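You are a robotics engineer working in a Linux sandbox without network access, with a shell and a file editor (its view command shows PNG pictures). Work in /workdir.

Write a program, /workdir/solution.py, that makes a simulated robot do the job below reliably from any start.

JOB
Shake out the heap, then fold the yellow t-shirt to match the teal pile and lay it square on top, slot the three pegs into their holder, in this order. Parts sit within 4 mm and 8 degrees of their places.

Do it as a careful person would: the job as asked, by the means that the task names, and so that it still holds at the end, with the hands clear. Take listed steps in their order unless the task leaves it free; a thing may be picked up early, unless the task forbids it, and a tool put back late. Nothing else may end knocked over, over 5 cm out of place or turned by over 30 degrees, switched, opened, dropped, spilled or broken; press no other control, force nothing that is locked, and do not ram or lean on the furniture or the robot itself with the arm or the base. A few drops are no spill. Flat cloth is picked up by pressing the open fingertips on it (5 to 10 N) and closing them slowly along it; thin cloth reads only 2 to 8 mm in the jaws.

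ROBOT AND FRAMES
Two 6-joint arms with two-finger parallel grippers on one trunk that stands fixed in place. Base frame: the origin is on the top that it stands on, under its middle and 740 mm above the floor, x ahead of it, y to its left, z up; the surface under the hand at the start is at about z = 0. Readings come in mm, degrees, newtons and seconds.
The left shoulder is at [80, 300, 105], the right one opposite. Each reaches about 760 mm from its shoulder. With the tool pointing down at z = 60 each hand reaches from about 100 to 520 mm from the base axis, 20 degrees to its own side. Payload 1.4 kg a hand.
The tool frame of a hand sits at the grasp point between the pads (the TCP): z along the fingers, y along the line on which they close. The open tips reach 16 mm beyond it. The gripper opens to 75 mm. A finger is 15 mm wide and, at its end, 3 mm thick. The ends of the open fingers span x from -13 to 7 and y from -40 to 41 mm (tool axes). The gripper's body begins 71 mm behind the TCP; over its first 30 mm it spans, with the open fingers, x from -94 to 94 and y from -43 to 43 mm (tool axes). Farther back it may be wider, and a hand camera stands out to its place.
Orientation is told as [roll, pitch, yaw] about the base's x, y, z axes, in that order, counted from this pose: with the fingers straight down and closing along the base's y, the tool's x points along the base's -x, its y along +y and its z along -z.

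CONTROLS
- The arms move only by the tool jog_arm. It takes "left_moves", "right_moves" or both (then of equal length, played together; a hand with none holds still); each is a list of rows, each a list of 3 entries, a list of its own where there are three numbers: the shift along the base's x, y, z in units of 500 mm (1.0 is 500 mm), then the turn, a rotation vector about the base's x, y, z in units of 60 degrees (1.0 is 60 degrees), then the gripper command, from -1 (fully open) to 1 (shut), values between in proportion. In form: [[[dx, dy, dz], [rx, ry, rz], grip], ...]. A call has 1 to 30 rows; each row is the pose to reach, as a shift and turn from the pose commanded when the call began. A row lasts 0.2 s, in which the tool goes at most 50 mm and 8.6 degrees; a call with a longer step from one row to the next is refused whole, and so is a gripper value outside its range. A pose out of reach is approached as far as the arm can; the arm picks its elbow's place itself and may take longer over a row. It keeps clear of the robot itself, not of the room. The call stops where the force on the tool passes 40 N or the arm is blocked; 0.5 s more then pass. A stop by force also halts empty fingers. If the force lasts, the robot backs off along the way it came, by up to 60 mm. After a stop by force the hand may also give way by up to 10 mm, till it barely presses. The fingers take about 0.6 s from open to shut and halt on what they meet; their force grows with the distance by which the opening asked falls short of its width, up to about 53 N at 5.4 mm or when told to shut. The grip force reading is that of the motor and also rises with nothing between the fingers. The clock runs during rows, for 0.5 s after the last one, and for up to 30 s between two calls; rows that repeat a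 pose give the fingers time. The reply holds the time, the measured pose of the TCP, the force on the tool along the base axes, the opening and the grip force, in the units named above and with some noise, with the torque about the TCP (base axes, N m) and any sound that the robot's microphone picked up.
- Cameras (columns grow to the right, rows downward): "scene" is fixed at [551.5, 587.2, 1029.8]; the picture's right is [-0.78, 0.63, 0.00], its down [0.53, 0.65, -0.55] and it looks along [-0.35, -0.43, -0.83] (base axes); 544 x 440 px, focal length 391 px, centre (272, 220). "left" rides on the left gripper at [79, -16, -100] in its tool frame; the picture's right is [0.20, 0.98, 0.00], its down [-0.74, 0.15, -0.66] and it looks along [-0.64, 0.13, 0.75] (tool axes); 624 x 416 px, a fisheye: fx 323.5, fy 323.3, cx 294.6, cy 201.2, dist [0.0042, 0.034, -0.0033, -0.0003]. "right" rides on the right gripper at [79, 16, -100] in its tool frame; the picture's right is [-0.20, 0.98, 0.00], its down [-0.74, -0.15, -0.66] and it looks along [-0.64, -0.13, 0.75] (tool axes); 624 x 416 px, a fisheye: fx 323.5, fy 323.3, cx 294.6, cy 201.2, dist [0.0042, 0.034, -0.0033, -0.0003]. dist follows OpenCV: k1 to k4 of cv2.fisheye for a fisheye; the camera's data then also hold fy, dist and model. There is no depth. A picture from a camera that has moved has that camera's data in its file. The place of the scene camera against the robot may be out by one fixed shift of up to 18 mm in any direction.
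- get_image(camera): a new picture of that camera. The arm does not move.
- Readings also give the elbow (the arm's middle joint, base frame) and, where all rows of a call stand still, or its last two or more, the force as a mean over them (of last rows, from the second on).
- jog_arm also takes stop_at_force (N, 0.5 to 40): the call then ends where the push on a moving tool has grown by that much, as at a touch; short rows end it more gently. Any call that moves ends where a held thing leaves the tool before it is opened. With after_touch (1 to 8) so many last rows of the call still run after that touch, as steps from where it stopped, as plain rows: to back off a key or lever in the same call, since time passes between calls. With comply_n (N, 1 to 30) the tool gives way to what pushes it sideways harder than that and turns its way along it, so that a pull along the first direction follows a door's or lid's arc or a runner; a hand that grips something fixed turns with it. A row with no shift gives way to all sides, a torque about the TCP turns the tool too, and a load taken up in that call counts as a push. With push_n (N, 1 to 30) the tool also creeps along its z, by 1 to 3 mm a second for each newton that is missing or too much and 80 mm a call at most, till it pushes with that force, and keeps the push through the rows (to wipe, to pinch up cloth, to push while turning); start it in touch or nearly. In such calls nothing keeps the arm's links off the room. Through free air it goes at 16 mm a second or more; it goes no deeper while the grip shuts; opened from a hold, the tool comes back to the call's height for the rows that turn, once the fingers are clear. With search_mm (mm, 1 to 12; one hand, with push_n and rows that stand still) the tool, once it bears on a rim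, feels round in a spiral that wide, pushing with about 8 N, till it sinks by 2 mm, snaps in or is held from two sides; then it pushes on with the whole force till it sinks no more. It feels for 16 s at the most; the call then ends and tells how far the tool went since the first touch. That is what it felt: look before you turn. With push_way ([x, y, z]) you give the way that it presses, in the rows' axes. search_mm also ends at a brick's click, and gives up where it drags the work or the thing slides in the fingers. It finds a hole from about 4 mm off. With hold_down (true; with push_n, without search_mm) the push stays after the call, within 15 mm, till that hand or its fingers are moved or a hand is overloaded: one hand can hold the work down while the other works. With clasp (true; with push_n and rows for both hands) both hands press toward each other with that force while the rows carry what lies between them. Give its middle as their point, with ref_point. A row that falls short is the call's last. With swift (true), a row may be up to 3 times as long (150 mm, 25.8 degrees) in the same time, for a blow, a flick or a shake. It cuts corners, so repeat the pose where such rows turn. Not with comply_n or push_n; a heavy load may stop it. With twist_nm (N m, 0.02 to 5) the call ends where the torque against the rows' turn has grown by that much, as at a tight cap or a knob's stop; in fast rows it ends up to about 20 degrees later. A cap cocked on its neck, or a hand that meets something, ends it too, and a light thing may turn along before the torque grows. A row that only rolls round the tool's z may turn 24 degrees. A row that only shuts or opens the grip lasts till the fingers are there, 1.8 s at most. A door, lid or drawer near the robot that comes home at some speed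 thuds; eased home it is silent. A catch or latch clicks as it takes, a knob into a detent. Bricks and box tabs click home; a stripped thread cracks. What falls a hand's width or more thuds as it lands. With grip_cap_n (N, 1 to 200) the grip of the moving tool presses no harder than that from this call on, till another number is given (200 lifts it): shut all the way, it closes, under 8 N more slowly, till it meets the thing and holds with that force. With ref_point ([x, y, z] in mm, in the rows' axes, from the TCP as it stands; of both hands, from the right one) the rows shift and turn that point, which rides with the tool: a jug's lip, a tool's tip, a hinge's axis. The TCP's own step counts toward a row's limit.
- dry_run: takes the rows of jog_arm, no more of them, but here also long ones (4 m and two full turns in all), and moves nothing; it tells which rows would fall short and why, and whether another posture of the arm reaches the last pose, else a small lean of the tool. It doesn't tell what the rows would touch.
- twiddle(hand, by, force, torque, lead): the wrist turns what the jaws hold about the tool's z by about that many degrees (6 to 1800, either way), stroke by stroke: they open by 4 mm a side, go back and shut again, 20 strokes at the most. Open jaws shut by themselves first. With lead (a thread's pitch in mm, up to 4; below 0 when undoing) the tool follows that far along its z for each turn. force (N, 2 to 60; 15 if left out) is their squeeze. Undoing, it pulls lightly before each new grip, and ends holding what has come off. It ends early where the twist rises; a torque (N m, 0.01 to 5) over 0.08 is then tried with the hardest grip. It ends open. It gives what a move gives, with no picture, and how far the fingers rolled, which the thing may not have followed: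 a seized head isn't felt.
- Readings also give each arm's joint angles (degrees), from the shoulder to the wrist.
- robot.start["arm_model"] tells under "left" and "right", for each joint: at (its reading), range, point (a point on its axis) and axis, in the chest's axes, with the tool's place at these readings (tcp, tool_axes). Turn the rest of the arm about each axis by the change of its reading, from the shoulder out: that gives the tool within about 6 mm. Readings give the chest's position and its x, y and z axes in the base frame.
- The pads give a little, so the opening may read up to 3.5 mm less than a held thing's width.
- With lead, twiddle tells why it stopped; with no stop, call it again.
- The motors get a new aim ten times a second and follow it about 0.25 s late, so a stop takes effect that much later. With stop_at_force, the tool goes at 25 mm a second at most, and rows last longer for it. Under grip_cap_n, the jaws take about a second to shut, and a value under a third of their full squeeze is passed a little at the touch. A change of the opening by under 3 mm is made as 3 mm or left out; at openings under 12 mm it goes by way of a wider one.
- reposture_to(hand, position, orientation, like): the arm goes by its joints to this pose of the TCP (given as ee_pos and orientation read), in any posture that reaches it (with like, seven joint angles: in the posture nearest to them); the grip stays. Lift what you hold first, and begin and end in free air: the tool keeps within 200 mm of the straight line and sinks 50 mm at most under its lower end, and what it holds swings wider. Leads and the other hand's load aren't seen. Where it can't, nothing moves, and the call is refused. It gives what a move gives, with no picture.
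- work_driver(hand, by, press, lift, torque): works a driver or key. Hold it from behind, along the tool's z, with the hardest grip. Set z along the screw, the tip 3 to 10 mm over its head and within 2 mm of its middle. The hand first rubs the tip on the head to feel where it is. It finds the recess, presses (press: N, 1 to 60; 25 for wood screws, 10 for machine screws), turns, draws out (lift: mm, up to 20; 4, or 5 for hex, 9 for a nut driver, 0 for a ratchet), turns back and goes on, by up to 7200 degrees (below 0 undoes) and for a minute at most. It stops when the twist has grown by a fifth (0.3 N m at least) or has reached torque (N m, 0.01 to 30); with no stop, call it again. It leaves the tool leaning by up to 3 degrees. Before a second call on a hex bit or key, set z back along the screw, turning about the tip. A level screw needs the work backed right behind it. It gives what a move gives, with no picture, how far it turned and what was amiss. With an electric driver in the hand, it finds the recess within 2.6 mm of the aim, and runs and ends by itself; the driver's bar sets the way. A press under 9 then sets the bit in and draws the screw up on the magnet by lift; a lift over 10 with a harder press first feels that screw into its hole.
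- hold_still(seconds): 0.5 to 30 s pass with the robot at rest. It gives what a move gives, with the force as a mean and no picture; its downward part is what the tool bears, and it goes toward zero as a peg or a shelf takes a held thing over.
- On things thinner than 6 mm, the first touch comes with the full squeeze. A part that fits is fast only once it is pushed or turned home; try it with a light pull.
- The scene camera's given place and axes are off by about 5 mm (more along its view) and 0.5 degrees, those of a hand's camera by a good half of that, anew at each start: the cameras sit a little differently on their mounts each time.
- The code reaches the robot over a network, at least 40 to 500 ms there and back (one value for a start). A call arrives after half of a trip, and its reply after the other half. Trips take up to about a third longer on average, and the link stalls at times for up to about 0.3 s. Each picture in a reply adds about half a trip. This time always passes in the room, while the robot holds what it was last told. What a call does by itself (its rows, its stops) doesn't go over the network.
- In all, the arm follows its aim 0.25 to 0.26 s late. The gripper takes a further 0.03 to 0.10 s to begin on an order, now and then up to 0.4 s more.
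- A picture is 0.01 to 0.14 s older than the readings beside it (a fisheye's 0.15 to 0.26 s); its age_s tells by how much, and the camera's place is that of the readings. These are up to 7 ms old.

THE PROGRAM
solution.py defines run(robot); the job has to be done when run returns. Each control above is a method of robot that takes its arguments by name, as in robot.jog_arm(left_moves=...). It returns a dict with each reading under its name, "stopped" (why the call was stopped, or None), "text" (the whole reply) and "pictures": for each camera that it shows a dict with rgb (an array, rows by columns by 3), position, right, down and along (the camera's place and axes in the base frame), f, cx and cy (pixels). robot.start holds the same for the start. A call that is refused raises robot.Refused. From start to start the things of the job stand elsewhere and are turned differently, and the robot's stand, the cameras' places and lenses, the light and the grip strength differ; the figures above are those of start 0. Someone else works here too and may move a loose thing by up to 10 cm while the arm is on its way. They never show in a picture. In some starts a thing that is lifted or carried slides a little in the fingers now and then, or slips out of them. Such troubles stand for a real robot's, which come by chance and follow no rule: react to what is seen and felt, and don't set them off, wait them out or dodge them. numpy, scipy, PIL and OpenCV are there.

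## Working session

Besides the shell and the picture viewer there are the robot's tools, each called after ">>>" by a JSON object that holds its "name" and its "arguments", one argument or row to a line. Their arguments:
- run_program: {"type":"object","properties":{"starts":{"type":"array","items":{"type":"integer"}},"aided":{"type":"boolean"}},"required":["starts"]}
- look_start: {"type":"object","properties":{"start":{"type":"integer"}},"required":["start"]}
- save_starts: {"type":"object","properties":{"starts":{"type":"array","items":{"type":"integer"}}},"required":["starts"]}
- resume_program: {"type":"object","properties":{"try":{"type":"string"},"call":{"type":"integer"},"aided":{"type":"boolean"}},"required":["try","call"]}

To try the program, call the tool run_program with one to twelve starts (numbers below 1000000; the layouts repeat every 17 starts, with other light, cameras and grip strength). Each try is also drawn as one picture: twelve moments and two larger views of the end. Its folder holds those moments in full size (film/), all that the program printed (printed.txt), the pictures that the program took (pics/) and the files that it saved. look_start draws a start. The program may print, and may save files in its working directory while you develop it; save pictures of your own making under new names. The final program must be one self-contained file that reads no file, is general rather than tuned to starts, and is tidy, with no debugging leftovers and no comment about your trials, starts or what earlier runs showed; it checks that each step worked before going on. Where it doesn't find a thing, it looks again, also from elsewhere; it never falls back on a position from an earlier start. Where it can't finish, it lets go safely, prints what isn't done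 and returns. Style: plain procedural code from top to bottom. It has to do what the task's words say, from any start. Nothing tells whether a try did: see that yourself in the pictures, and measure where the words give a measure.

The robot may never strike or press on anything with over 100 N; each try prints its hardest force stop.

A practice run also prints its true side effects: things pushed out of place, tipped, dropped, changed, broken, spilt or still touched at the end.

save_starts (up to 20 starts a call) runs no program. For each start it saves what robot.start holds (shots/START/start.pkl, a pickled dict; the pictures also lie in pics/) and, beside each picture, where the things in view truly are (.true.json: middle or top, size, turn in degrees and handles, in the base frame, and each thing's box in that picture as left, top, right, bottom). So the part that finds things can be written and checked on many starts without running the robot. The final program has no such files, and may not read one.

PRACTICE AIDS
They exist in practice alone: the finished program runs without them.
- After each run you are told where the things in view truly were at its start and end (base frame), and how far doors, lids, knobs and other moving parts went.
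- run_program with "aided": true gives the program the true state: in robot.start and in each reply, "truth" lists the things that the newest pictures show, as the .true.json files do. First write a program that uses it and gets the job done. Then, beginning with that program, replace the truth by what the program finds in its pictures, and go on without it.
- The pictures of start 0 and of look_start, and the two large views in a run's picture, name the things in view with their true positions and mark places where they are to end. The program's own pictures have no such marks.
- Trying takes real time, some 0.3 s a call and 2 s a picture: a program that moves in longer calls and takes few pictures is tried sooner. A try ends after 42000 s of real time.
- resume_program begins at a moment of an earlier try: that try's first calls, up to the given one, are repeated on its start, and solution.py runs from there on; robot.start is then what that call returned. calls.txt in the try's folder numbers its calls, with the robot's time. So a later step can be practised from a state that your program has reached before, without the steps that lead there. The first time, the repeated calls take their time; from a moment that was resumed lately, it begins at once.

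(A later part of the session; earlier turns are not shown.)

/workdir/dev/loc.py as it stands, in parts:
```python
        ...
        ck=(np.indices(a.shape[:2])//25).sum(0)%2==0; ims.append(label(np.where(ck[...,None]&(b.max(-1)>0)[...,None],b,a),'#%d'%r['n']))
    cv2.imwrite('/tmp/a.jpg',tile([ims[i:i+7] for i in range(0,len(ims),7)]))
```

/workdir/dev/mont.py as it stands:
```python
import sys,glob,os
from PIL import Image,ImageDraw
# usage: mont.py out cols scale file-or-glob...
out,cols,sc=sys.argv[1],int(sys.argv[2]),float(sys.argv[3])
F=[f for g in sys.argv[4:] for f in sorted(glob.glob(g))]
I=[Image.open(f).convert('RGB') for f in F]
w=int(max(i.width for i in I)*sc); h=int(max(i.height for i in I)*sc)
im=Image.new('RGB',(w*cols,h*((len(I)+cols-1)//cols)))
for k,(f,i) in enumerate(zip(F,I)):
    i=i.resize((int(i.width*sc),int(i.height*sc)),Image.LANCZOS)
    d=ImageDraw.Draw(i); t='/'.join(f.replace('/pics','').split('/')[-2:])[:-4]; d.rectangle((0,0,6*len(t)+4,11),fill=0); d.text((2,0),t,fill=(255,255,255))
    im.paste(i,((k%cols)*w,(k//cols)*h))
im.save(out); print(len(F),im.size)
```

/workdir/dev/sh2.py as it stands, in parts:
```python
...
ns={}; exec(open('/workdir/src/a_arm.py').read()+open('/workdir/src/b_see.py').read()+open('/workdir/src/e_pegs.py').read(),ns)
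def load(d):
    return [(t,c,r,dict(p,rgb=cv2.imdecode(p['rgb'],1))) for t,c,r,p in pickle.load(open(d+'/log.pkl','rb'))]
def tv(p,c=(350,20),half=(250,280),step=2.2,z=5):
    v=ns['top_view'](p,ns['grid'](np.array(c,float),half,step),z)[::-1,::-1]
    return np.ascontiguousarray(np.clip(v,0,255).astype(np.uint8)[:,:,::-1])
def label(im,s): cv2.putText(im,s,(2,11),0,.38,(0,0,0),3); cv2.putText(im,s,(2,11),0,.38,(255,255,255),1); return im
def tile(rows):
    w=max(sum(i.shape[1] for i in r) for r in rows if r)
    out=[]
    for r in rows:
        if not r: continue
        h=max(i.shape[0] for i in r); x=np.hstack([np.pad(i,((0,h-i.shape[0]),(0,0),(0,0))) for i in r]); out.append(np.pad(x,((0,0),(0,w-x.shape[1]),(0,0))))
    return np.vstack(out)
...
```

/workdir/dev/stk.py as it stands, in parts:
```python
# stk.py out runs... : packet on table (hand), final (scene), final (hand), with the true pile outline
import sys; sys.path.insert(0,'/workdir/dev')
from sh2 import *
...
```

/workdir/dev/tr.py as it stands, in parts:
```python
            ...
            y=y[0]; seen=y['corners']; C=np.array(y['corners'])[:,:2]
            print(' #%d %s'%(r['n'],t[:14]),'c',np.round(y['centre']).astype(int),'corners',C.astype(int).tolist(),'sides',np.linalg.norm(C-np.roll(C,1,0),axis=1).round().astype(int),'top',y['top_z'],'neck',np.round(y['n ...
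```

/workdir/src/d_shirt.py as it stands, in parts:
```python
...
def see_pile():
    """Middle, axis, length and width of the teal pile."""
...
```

View /workdir/runs/023_start4/film.png

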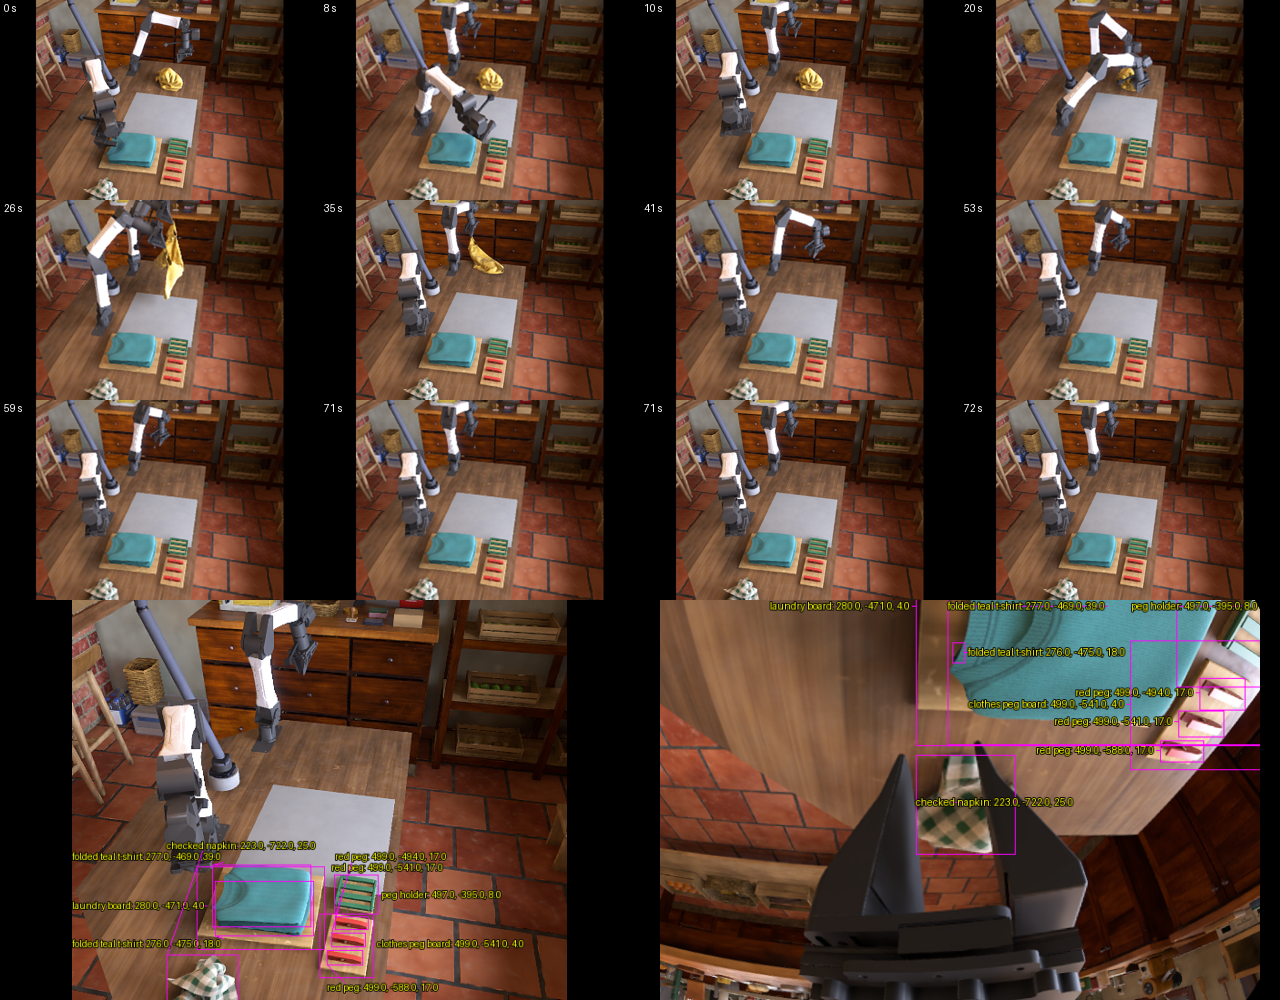

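```bash
cd /workdir; grep -E "^  (hem|line|neck|refine)|SETB|STOP|MISS|^span|left the tool|take.* t |^    (left|right).* w [0-9]\.[0-9]$" runs/023_start1/log.txt | grep -E "^  (hem|line|neck)|SETB|STOP|MISS|^span|left the tool" | cut -c1-130 | awk '/^span/{s=s" "int($2)"/"int($4);next}{if(s)print "   spans" s; s=""; print}'; STEP=2.4 C=350,60 H=300,400 python - <<'E'
import sys; sys.path.insert(0,'/workdir/dev')
from sh2 import *
L=load('/workdir/runs/023_start1'); I=[]
for t,c,r,p in L:
    if t.startswith('shake_out.see_shirt') or t=='job':
        im=tv(p,(350,60),(300,400),2.2,5); y=[k for k in r['truth'] if 'yellow' in k['name']][0]
        for k,q in enumerate(y['own_corners']+[y['neck']]): cv2.putText(im,'HHSSN'[k],(int((460-q[1])/2.2)-4,int((650-q[0])/2.2)+4),0,.45,(0,0,255),2)
        I.append(label(im,'#%d'%r['n']))
cv2.imwrite('/tmp/a.jpg',tile([I[i:i+4] for i in range(0,len(I),4)]))
E
cat runs/0{19,21,22,23}_*/log.txt | grep -oE " w [0-9]\.[0-9]$" | sort | uniq -c | head -16
```

```text
  hem [297. 157.] 32.0 27.0 fit 0.58 width 281.0 length 157.0
   spans 315/0 386/0 435/0 483/1
#24 shake_out.shake_and_lay t 36.4 wall 699 stopped in row 2 (right hand): the held thing left the tool; the commanded pose is now
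SETBACK the cloth slipped from the fingers
  hem [373. 131.] 60.0 60.7 fit 0.72 width 276.0 length 154.0
MISS ['left']
   spans 305/3 341/11
  hem [623.  12.] 180.0 178.3 fit 0.88 width 360.0 length 293.0
   spans 397/0 443/1 485/3
  hem [439. 135.] -44.0 -45.4 fit 0.92 width 300.0 length 384.0
   spans 379/2 410/6 433/9
  hem [424. 179.] -88.0 -87.1 fit 1.0 width 318.0 length 429.0
  line [418. 179.] -80.4 width 284.0 length 430.0 filled 0.99
  neckline 1.02 flat False
MISS ['left', 'right']
MISS ['right']
  hem [405. 216.] -96.0 -97.1 fit 0.96 width 300.0 length 227.0
  line [427. 214.] -116.4 width 270.0 length 255.0 filled 0.14
MISS ['right']
  hem [460.  50.] 152.0 152.0 fit 0.95 width 331.0 length 182.0
  line [462.  54.] 167.2 width 177.0 length 200.0 filled 0.0
STOPPED the shirt does not come to lie flat
   1985  w 0.0
      1  w 0.3
      3  w 0.5
      4  w 0.6
      5  w 0.8
     12  w 1.0
      2  w 1.1
      2  w 1.2
      8  w 1.4
     18  w 1.5
     45  w 1.6
     45  w 1.7
     54  w 1.8
     60  w 1.9
    124  w 2.0
     57  w 2.1
```

View /tmp/a.jpg

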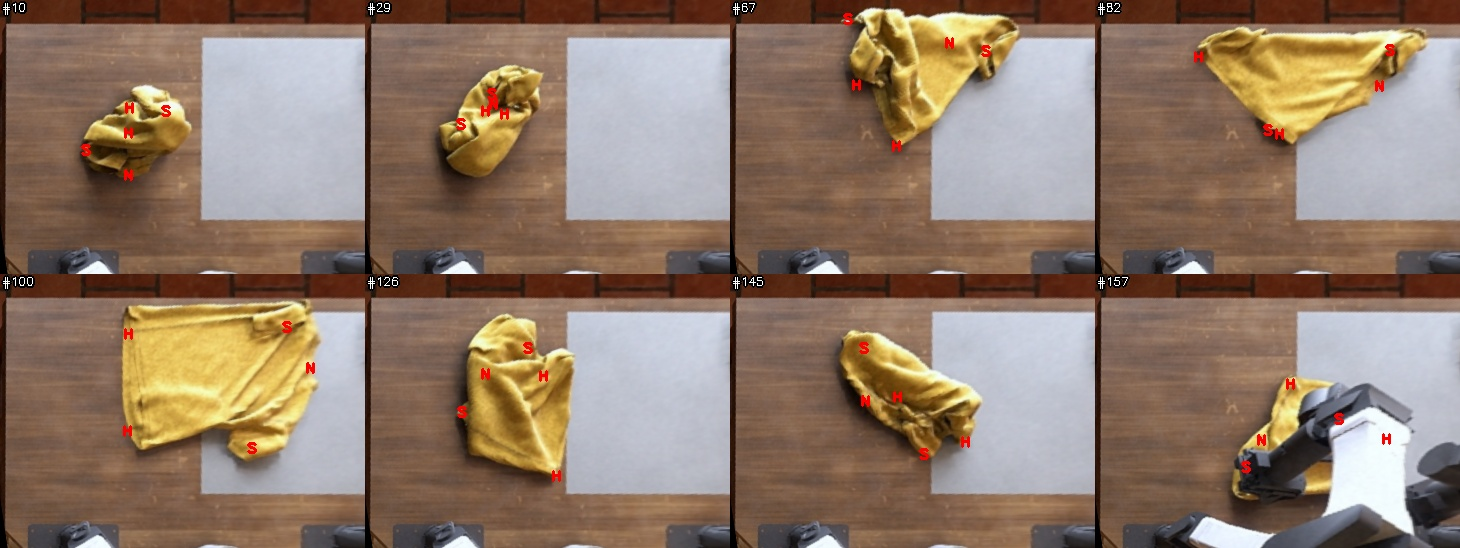

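```bash
cd /workdir; sed -n '/^#101 /,/^#126 /p' runs/023_start1/log.txt | grep -v -E "fly" | cut -c1-230 | head -90; python dev/mont.py /tmp/a.jpg 4 .6 'runs/023_start1/v10[5-9]*' 'runs/023_start1/v11*'
```

```text
#101 shake_out.front_is_up.look_down t 187.3 wall 4590  
    left [ 466.1 -140.6  117.3] err [ 2. -1. -1.] [-20.1, 35.6, 59.2] F [-5.1, 2.7, -0.7] w 75.1
#102 shake_out.front_is_up.look_down t 188.4 wall 4593  
    left [ 466.1 -140.6  117.4] err [ 0. -0.  0.] [-20.1, 35.6, 59.2] F [-4.1, 1.9, -1.2] w 75.1
  neckline 1.02 flat False
#104 shake_out.lay_crosswise.take_hem t 193.2 wall 4611  
    left [536.  170.7  62.8] err [-1. -1.  2.] [8.9, 24.2, -130.9] F [-0.1, -1.0, 1.2] w 38.9
    right [266.  146.9  67.9] err [-7. -4. -3.] [-36.6, 26.3, 173.0] F [-1.2, -3.0, 0.1] w 45.2
  refine left [556. 188.] guess [0. 0.] shift [-20.   2.] agreed 0.98
    snap 2
  refine right [275. 168.] guess [0. 0.] shift [ -5. -20.] agreed 0.98
#107 shake_out.lay_crosswise.take_hem t 195.8 wall 4623  
    left [525.1 179.7  10.7] err [-2.  1.  3.] [8.1, 24.5, -132.9] F [0.0, 0.4, 0.2] w 38.9
    right [280.7 147.3  20.5] err [1. 2. 5.] [-31.0, 28.1, 174.5] F [0.1, 0.3, 1.2] w 45.2
#108 shake_out.lay_crosswise.take_hem t 198.7 wall 4693  
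    left [544.1 171.1  -2.9] err [  5.   5. -11.] [8.4, 27.1, -132.6] F [-4.0, 2.9, 6.9] w 0.0
    right [284.9 127.8  -6.3] err [  1.  -0. -18.] [-30.8, 28.3, 174.4] F [-0.6, 0.0, 1.1] w 0.0
MISS ['left', 'right']
#109 shake_out.lay_crosswise.take_hem t 200.8 wall 4749  
    left [533.7 193.9  47.7] err [ -6.  -3. -10.] [8.2, 25.2, -132.4] F [0.3, -0.2, -2.3] w 15.9
    right [273.6 150.2  55.1] err [ 2. -0. -2.] [-31.4, 29.0, 174.3] F [0.7, 1.3, -2.7] w 15.9
#110 shake_out.lay_crosswise.take_hem t 202.3 wall 4753  
    left [516.7 166.6  62. ] err [ 1. -1.  1.] [8.1, 24.3, -133.2] F [-2.1, 0.7, -0.7] w 46.1
    right [270.4 132.4  73.3] err [0. 2. 2.] [-32.0, 28.7, 173.6] F [0.9, 2.2, -0.4] w 51.0
  refine left [556. 186.] guess [-20.   2.] shift [-8. -2.] agreed 0.94
    snap 2
  refine right [275. 168.] guess [ -5. -20.] shift [ 10. -12.] agreed 0.96
    snap -2
#113 shake_out.lay_crosswise.take_hem t 204.9 wall 4770  
    left [539.3 165.7   9.5] err [ 1. -1.  1.] [8.2, 24.5, -132.5] F [-0.3, -0.4, 1.2] w 46.1
    right [297.2 149.7  24.6] err [ 1. -2.  2.] [-42.4, 20.2, 171.5] F [-0.1, 0.3, 1.8] w 51.0
#114 shake_out.lay_crosswise.take_hem t 207.8 wall 4838  
    left [560.1 153.1  -2.8] err [  5.   4. -10.] [8.7, 26.3, -131.9] F [-4.6, 2.8, 5.6] w 1.7
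    right [300.2 126.3  -9.1] err [ -1.  -1. -16.] [-42.4, 20.3, 171.3] F [-0.2, 0.6, 0.9] w 0.0
MISS ['right']
#115 shake_out.lay_crosswise.take_hem t 209.9 wall 4895  
    right [285.9 151.2  55.3] err [-1.  2. -0.] [-45.1, 19.6, 172.0] F [0.2, 0.2, -2.5] w 15.9
#116 shake_out.lay_crosswise.take_hem t 212.3 wall 4956  
    right [281.7  87.9  78.9] err [ 0. -0.  2.] [-43.8, -39.9, 148.5] F [1.0, 0.9, 2.1] w 61.8
  refine right [274. 169.] guess [ 10. -12.] shift [ 42. -32.] agreed 0.96
    snap -3
#118 shake_out.lay_crosswise.take_hem t 214.6 wall 5019  
    right [302.7  84.3  69.9] err [ 0. -3.  2.] [-20.3, -53.0, 99.7] F [0.9, -0.1, 1.7] w 53.9
  refine right [273. 172.] guess [ 42. -32.] shift [ 38. -45.] agreed 0.88
    snap -7
#120 shake_out.lay_crosswise.take_hem t 216.6 wall 5066  
    right [298.8 103.6  13.5] err [-1.  2. -2.] [-20.8, -51.4, 100.5] F [0.7, -1.3, 3.1] w 53.9
#121 shake_out.lay_crosswise.take_hem t 219.5 wall 5142  
    right [329.8 104.8   5. ] err [ 5.  4. -3.] [-23.0, -52.6, 101.4] F [-3.4, -1.6, 9.6] w 1.4
#122 shake_out.lay_crosswise.carry t 226.9 wall 5310  
    left [344.1 183.4 410.6] err [154. 138. 399.] [58.7, -10.1, -93.6] F [0.9, -0.6, 3.3] w 1.7
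    right [407.1 -40.8 411.1] err [-23. -86. 399.] [-59.7, 0.3, 119.8] F [1.7, 3.0, 3.6] w 1.2
#123 shake_out.lay_crosswise.carry t 232.5 wall 5471  
    left [186.3  44.4   2.6] err [-4. -1. -9.] [-0.2, -3.2, -2.8] F [-1.4, 4.6, 3.0] w 1.7
    right [428.7  44.6   8.1] err [-1. -0. -4.] [-8.1, 3.4, 159.9] F [-3.4, -3.6, 0.5] w 1.2
#124 shake_out.lay_crosswise.let_go t 235.1 wall 5536  
    left [182.8   8.   62.4] err [ 3. -3. -0.] [-5.9, -4.8, 0.5] F [-0.3, 0.2, -2.6] w 17.7
    right [432.1   9.6  62.3] err [-3. -1. -7.] [-12.9, 2.1, 155.8] F [-2.4, -1.3, -1.5] w 17.1
#125 shake_out.see_shirt.park t 238.9 wall 5552  
    left [-189.2  587.   152.1] err [-5. -4.  2.] [-0.4, -13.8, 130.7] F [2.4, -2.4, -1.6] w 17.7
    right [ 144.8 -536.1  152. ] err [-1. -1.  2.] [-0.2, -14.1, -69.7] F [1.1, -3.3, 1.3] w 17.1
  TRUTH #126 {'centre': [387.0, 156.0, 16.0], 'corners': [[246.0, 235.0, 10.0], [195.0, 47.0, 2.0], [451.0, 28.0, 27.0], [534.0, 196.0, 11.0]], 'top_z': 48.0, 'own_corners': [[425.0, 69.0, 2.0], [205.0, 41.0, 2.0], [346.0, 248.0, 
  TRUTH pile [275.0, -494.0, 39.0] 96.0
  hem [405. 216.] -96.0 -97.1 fit 0.96 width 300.0 length 227.0
  line [427. 214.] -116.4 width 270.0 length 255.0 filled 0.14
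#127 shake_out.lay_crosswise.take_hem t 243.5 wall 5570  
    left [558.6 174.7  61.8] err [-2.  2.  0.] [5.5, 25.7, 108.9] F [-0.9, 0.5, 1.3] w 39.7
    right [309.8 196.3  67.5] err [ 3. -2.  2.] [-15.7, -51.5, 141.7] F [-4.4, -4.1, -1.3] w 39.1
  refine left [554. 178.] guess [0. 0.] shift [-28.  20.] agreed 0.91
    snap -2
  refine right [282. 228.] guess [0. 0.] shift [-25.  45.] agreed 0.8
#130 shake_out.lay_crosswise.take_hem t 246.3 wall 5585  
    left [536.9 197.3  60.2] err [ 3.  2. -1.] [7.2, 25.3, 113.4] F [5.4, 0.1, 0.7] w 39.7
    right [276.6 245.6  71.6] err [-1. -2. -0.] [-41.5, -41.5, 179.8] F [-3.1, -4.4, -1.0] w 44.1
  refine left [555. 180.] guess [-28.  20.] shift [-30.  20.] agreed 0.91
    snap 0
  refine right [282. 228.] guess [-25.  45.] shift [-30.  17.] agreed 0.88
#133 shake_out.lay_crosswise.take_hem t 249.2 wall 5615  
    left [533.8 185.    7.5] err [ 2.  1. -1.] [5.6, 26.7, 112.0] F [0.2, 0.9, 0.9] w 39.7
    right [263.  236.2  14.6] err [-1.  1.  1.] [-21.8, -50.2, 152.4] F [1.6, -0.2, 1.5] w 44.1
#134 shake_out.lay_crosswise.take_hem t 252.0 wall 5706  
    left [524.7 172.2  -2.1] err [ 9. -6. -7.] [4.3, 30.0, 111.2] F [5.0, 1.3, 6.4] w 2.3
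    right [259.1 234.3   3.2] err [10. 12. -8.] [-28.6, -48.5, 157.4] F [2.5, 3.2, 8.1] w 0.0
MISS ['right']
#135 shake_out.lay_crosswise.take_hem t 254.1 wall 5778  
    right [253.1 246.7  52.4] err [ -9. -13. -13.] [-25.3, -53.7, 155.3] F [-1.2, -2.0, -1.0] w 15.9
#136 shake_out.lay_crosswise.take_hem t 256.0 wall 5823  
    right [276.9 204.5  69.6] err [1. 2. 4.] [-14.4, -51.8, 124.4] F [0.5, 1.7, 1.5] w 46.1
  refine right [282. 228.] guess [-30.  17.] shift [-18.  10.] agreed 0.83
    snap -2
6 (1496, 498)
```

View /tmp/a.jpg

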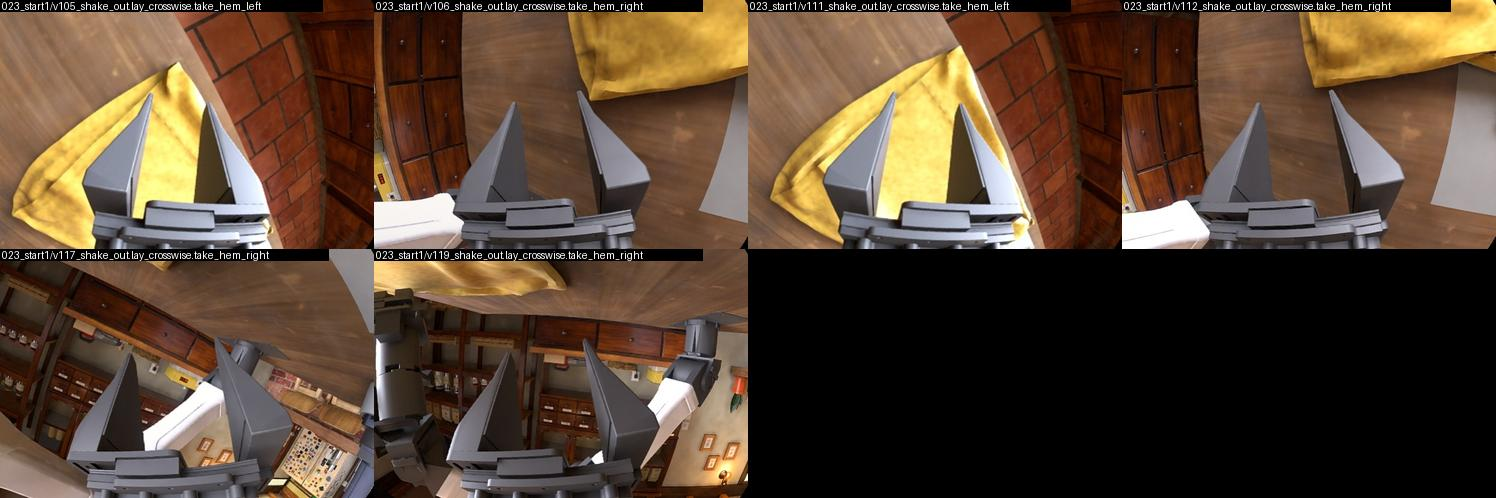

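```bash
cd /workdir; python - <<'E'
import sys; sys.path.insert(0,'/workdir/dev')
from sh2 import *
for s in (8,13,15,16,18,21,25,30,32,33):
    L=load('/workdir/runs/023_start%d'%s); out=[]
    for t,c,r,p in L:
        if t.split('.')[0] in('fold_sides','fold_in_half','see_stack') and 'sharpened' in t:
            y=[k for k in r['truth'] if 'yellow' in k['name']][0]; O=np.array(y['own_corners']); 
            out.append('hem %4d slv %4d dx %4d %4d'%(O[1,1]-O[0,1],O[3,1]-O[2,1],O[2,0]-y['neck'][0],O[3,0]-y['neck'][0]))
        if t=='stack' and c=='right': w=(r['left_grip_width'],r['right_grip_width'])
    print(s,' | '.join(out[1:]),w)
E
for s in 8 13 15 16 18 21 25 30 32 33; do echo "== $s $(grep -A2 -E '^#[0-9]+ (stack|fold_in_half).take.pinch' runs/023_start$s/log.txt | grep -E ' w [0-9]\.[0-9]$' | sed -E 's/^ *(l|r)[a-z]* \[ *[-0-9.e+]+ +[-0-9.e+]+ +([-0-9.e+]+) *\].* w /\1 z\2 w/' | tr '\n' ';')"; done
```

```text
8 hem   46 slv  -61 dx  -53 -112 | hem   47 slv -190 dx  128   69 | hem  141 slv -163 dx  -26   39 (3.2, 6.1)
13 hem   55 slv   74 dx  -90  -74 | hem   58 slv   62 dx  -37  -58 | hem  113 slv  -60 dx   -9    8 (3.2, 6.0)
15 hem   56 slv   78 dx  -96  -98 | hem   51 slv  -92 dx   78   89 | hem  133 slv -102 dx   66   87 (3.0, 5.9)
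16 hem   58 slv   92 dx  -95  -92 | hem   62 slv   63 dx   58   75 | hem  125 slv   12 dx   41   55 (3.8, 6.5)
18 hem   50 slv   31 dx -115  -83 | hem   41 slv -119 dx   86   52 | hem  128 slv -123 dx   64   73 (3.4, 7.1)
21 hem   65 slv   50 dx  -92 -101 | hem   56 slv   17 dx   89   84 | hem  138 slv -154 dx   34 -118 (3.8, 2.5)
25 hem   40 slv   44 dx  -72  -94 | hem   38 slv  -47 dx  103  125 | hem  122 slv  -42 dx   64  104 (4.8, 7.8)
30 hem   55 slv  113 dx  -87  -91 | hem   58 slv  -35 dx   75  147 | hem  154 slv  -33 dx   38  108 (3.1, 6.2)
32 hem   43 slv   92 dx  -83  -98 | hem   33 slv   17 dx    0    9 | hem  103 slv  -35 dx    1   18 (3.2, 6.4)
33 hem   31 slv   32 dx -100 -123 | hem   29 slv  -76 dx  101   96 | hem  104 slv  -60 dx   61  116 (3.8, 5.8)
== 8 l z1.6 w2.2;r z7. w3.2;l z2.7 w3.6;r z6.6 w6.5;
== 13 l z2.6 w3.1;r z3.000e-01 w3.2;l z5.3 w3.6;r z4.4 w6.1;
== 15 l z-0.6 w1.6;r z2.5 w2.3;l z0.8 w3.9;l z1.000e-01 w3.5;r z3.9 w6.2;
== 16 l z7. w1.6;r z3.2 w2.4;l z7.2 w3.2;l z5. w8.6;r z4.4 w7.0;
== 18 l z3.8 w2.3;r z0.7 w3.6;l z5.2 w3.8;r z3.2 w8.0;
== 21 l z-3.4 w2.2;r z13.2 w2.4;l z-1.9 w5.0;r z10.6 w3.4;
== 25 l z6.8 w1.8;r z7.6 w4.1;l z5.8 w3.2;l z6.1 w5.3;r z6.8 w9.0;
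== 30 l z1.9 w2.3;r z2.2 w3.1;l z4.8 w3.5;r z4.7 w7.0;
== 32 l z1.4 w2.9;r z0. w3.4;l z2.6 w3.4;r z2.2 w6.7;
== 33 l z-5.000e-01 w3.1;r z-1.000e-01 w2.0;l z1.3 w4.2;r z3.8 w6.2;
```

```bash
cd /workdir; R=$(for s in 8 13 15 16 18 21 25 30 32 33; do echo runs/023_start$s; done); STEP=2.1 C=365,0 H=250,280 SL=2,8 python dev/sh2.py /tmp/a.jpg 'shake_out.see_shirt' $R
```

```text
(no output)
```

View /tmp/a.jpg

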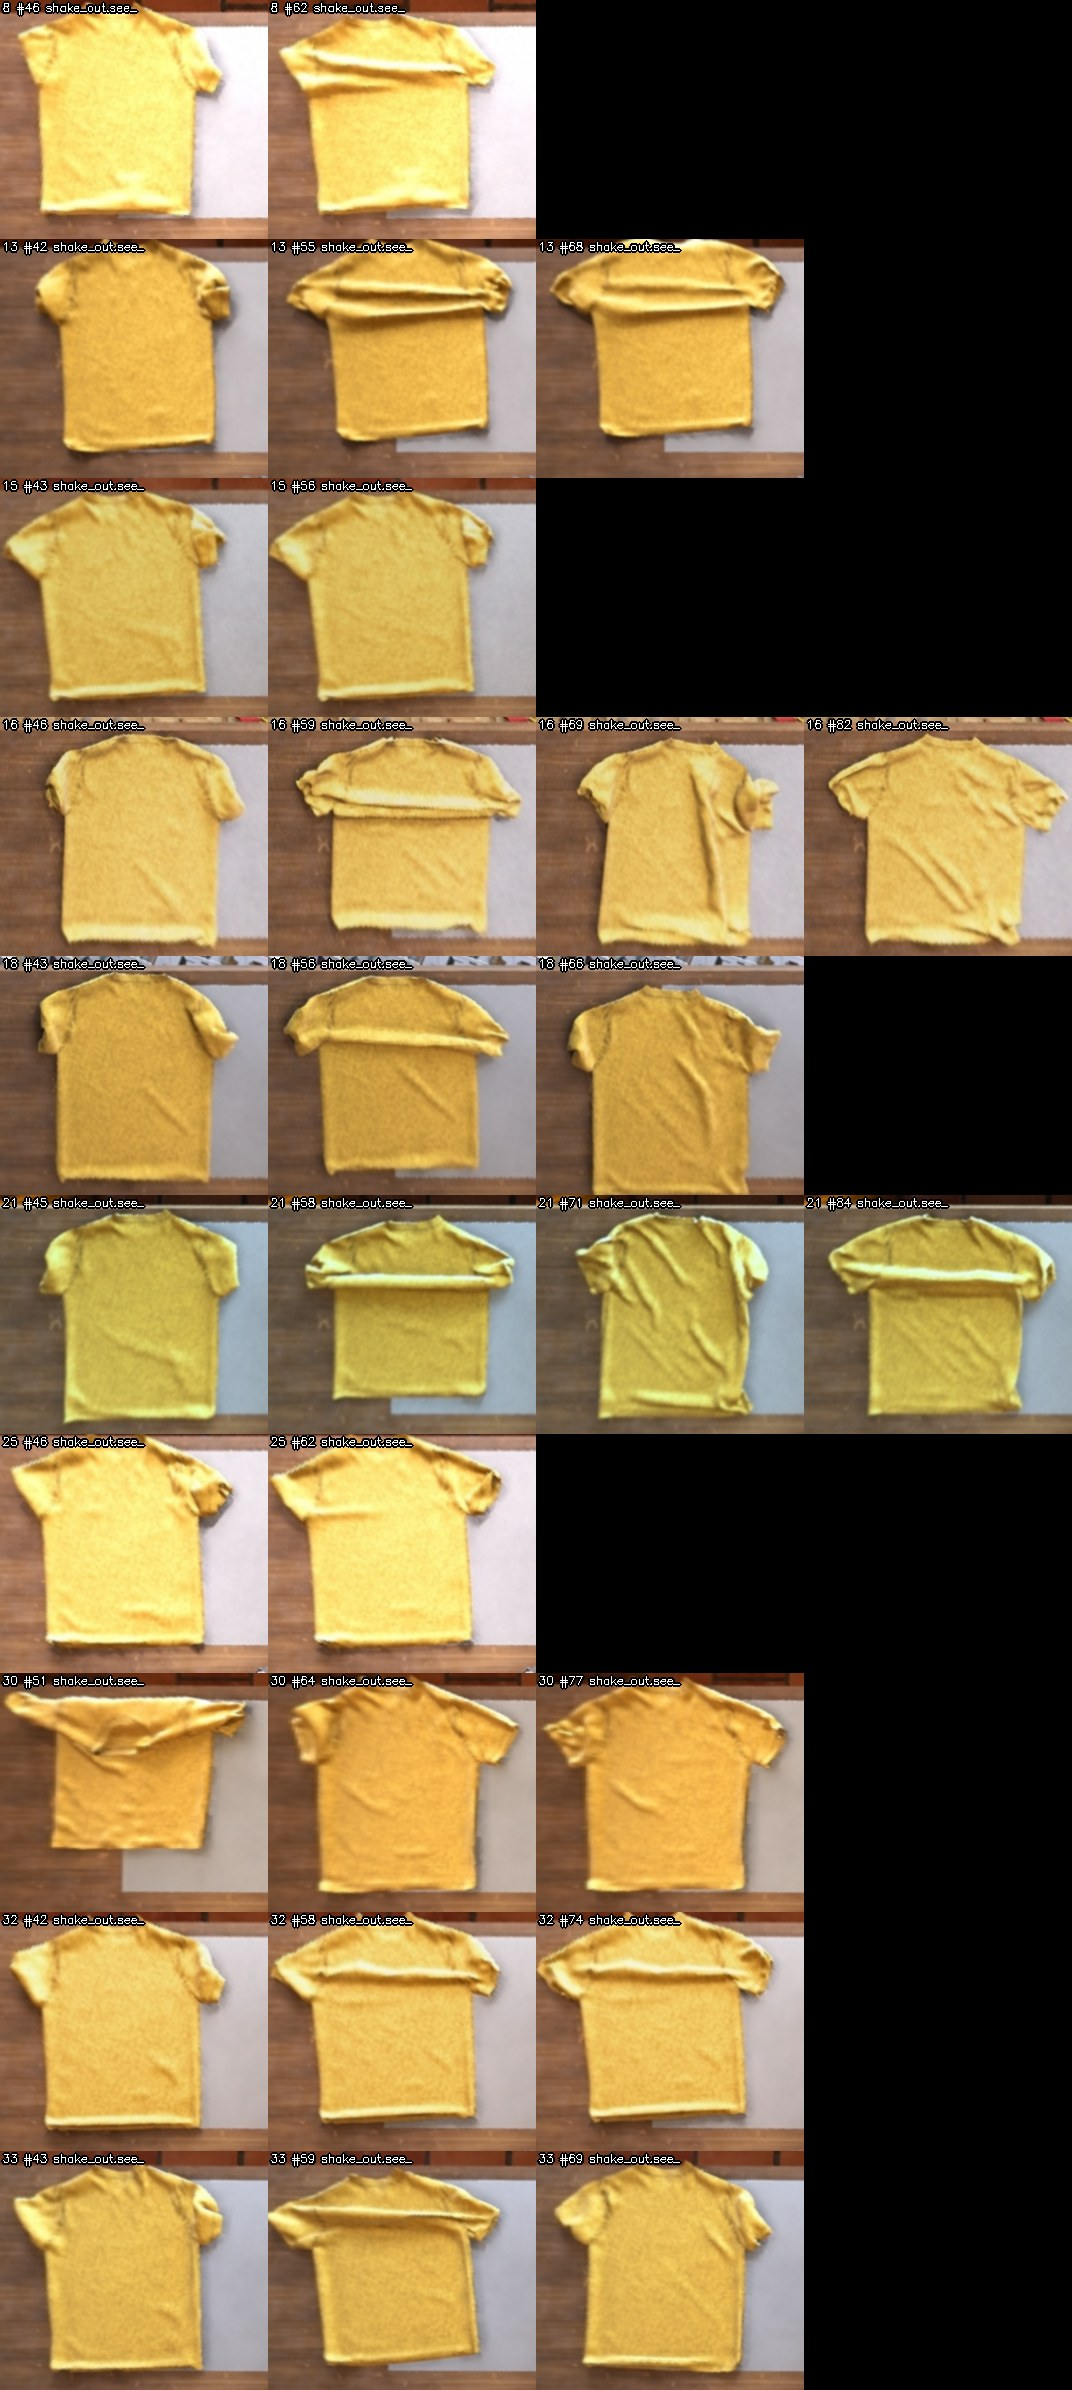

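```bash
cd /workdir; python - <<'E'
import sys; sys.path.insert(0,'/workdir/dev')
from sh2 import *
I=[]
for s in (8,13,15,16,18,21,25,30,32,33):
    L=load('/workdir/runs/023_start%d'%s)
    pile=[k for e in L for k in (e[2].get('truth') or []) if 'teal' in k['name'] and k['centre'][2]>30][0]
    ctr=np.array(pile['centre'][:2]); u=ns['heading'](pile['yaw']-90); v=ns['left_of'](u)
    for t,c,r,p in L:
        if t.startswith('stack.see_pile.sharp'):
            st=1.2; im=tv(p,ctr,(180,170),st,44)
            px=lambda P:np.int32(np.round(((180,170)-(np.array(P)[...,:2]-ctr))/st))[...,::-1].copy()
            cv2.polylines(im,[px([ctr+u*a*114.5+v*b*94.5 for a,b in((1,1),(1,-1),(-1,-1),(-1,1))])],True,(255,0,0),1)
            cv2.circle(im,tuple(map(int,px(p['position']))),4,(0,0,255),-1)
            I.append(label(im,'%d z%.0f'%(s,p['position'][2])))
            print(s,p['position'].round(),r['right_joint angles'],r['errors']['right'].round(1),r['errors']['scene'].round(1))
cv2.imwrite('/tmp/a.jpg',tile([I[:5],I[5:]]))
E
```

```text
8 [ 284. -477.  369.] [-67.7, -14.9, 0.0, 102.1, 79.9, 61.2, 102.9] [ 1.  -0.3  0.2  0.1  1.3 -0.1  1.1  1.9  0.4 -0.1 -0.2  0.2 -0. ] [ 1.4 -6.3  2.7 -0.4  0.   0.5]
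13 [ 262. -506.  369.] [-75.1, -10.7, 0.0, 97.6, 81.0, 55.3, 94.8] [ 0.3  0.4  0.5  2.7 -2.8 -1.5  1.   1.1  2.4  2.5 -0.2  0.3 -0.2] [-16.9  -1.3   3.2   0.1   0.5  -0.5]
15 [ 283. -502.  363.] [-68.7, -10.6, 0.0, 99.6, 79.2, 60.0, 100.5] [ 0.2  0.2  0.3 -0.8  0.9  0.3  1.2  0.4  0.5  0.8 -0.2  0.  -0. ] [ 2.8  5.1 -4.4 -0.5  0.1 -0. ]
16 [ 292. -453.  366.] [-62.8, -13.8, 0.0, 101.2, 81.9, 58.7, 92.2] [-0.4  0.1  0.4  0.5  0.3  4.1  1.1  0.9 -0.4  0.9  0.1  0.3  0.1] [-9.6 -1.9 -2.5  0.2 -0.7  0.2]
18 [ 291. -497.  363.] [-67.3, -11.4, 0.0, 100.3, 78.6, 60.7, 104.5] [ 0.4  0.2  0.4 -1.3  0.9 -1.8  1.1  1.1  0.3  1.1 -0.1  0.2 -0.1] [ 5.7  1.3 -4.   0.4 -0.1  0.1]
21 [ 271. -471.  369.] [-66.9, -16.7, 0.0, 103.5, 79.0, 61.0, 101.3] [-1.4 -0.2 -0.3  2.6  1.5 -0.1  1.2 -0.2  0.6 -0.6  0.3  0.1 -0.1] [-2.4 -4.5 -4.5 -0.5  0.  -0.9]
25 [ 286. -478.  369.] [-66.2, -15.1, 0.0, 102.5, 78.8, 60.5, 104.7] [ 1.  -0.4  0.1  0.2  0.7 -0.1  1.2 -0.2  1.5 -0.3 -0.4 -0.1 -0.1] [ 2.7 -0.6 -9.4 -0.5  0.5  1.1]
30 [ 276. -500.  369.] [-70.2, -10.9, 0.0, 98.2, 78.3, 57.0, 100.0] [-0.5  0.5  0.1  2.9 -2.  -2.1  1.4  0.6 -0.2  0.7  0.3  0.1 -0. ] [-13.    6.4  -1.6  -0.7  -0.1  -0.4]
32 [ 290. -496.  364.] [-67.5, -11.8, 0.0, 100.3, 78.7, 59.6, 101.2] [ 0.4  0.3  0.4 -0.8  0.4  0.9  1.   1.6  0.9  1.8 -0.3  0.2 -0. ] [ 5.4 -0.7 -7.8 -0.6  0.2  0.3]
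33 [ 265. -462.  371.] [-69.3, -19.0, 0.0, 103.5, 82.4, 59.6, 95.6] [-0.3  0.4  0.4  1.2  0.4  3.8  1.4  0.2 -1.1 -0.2  0.1 -0.   0.2] [ 0.4 -0.7 -0.3 -0.6 -0.1  0.2]
```

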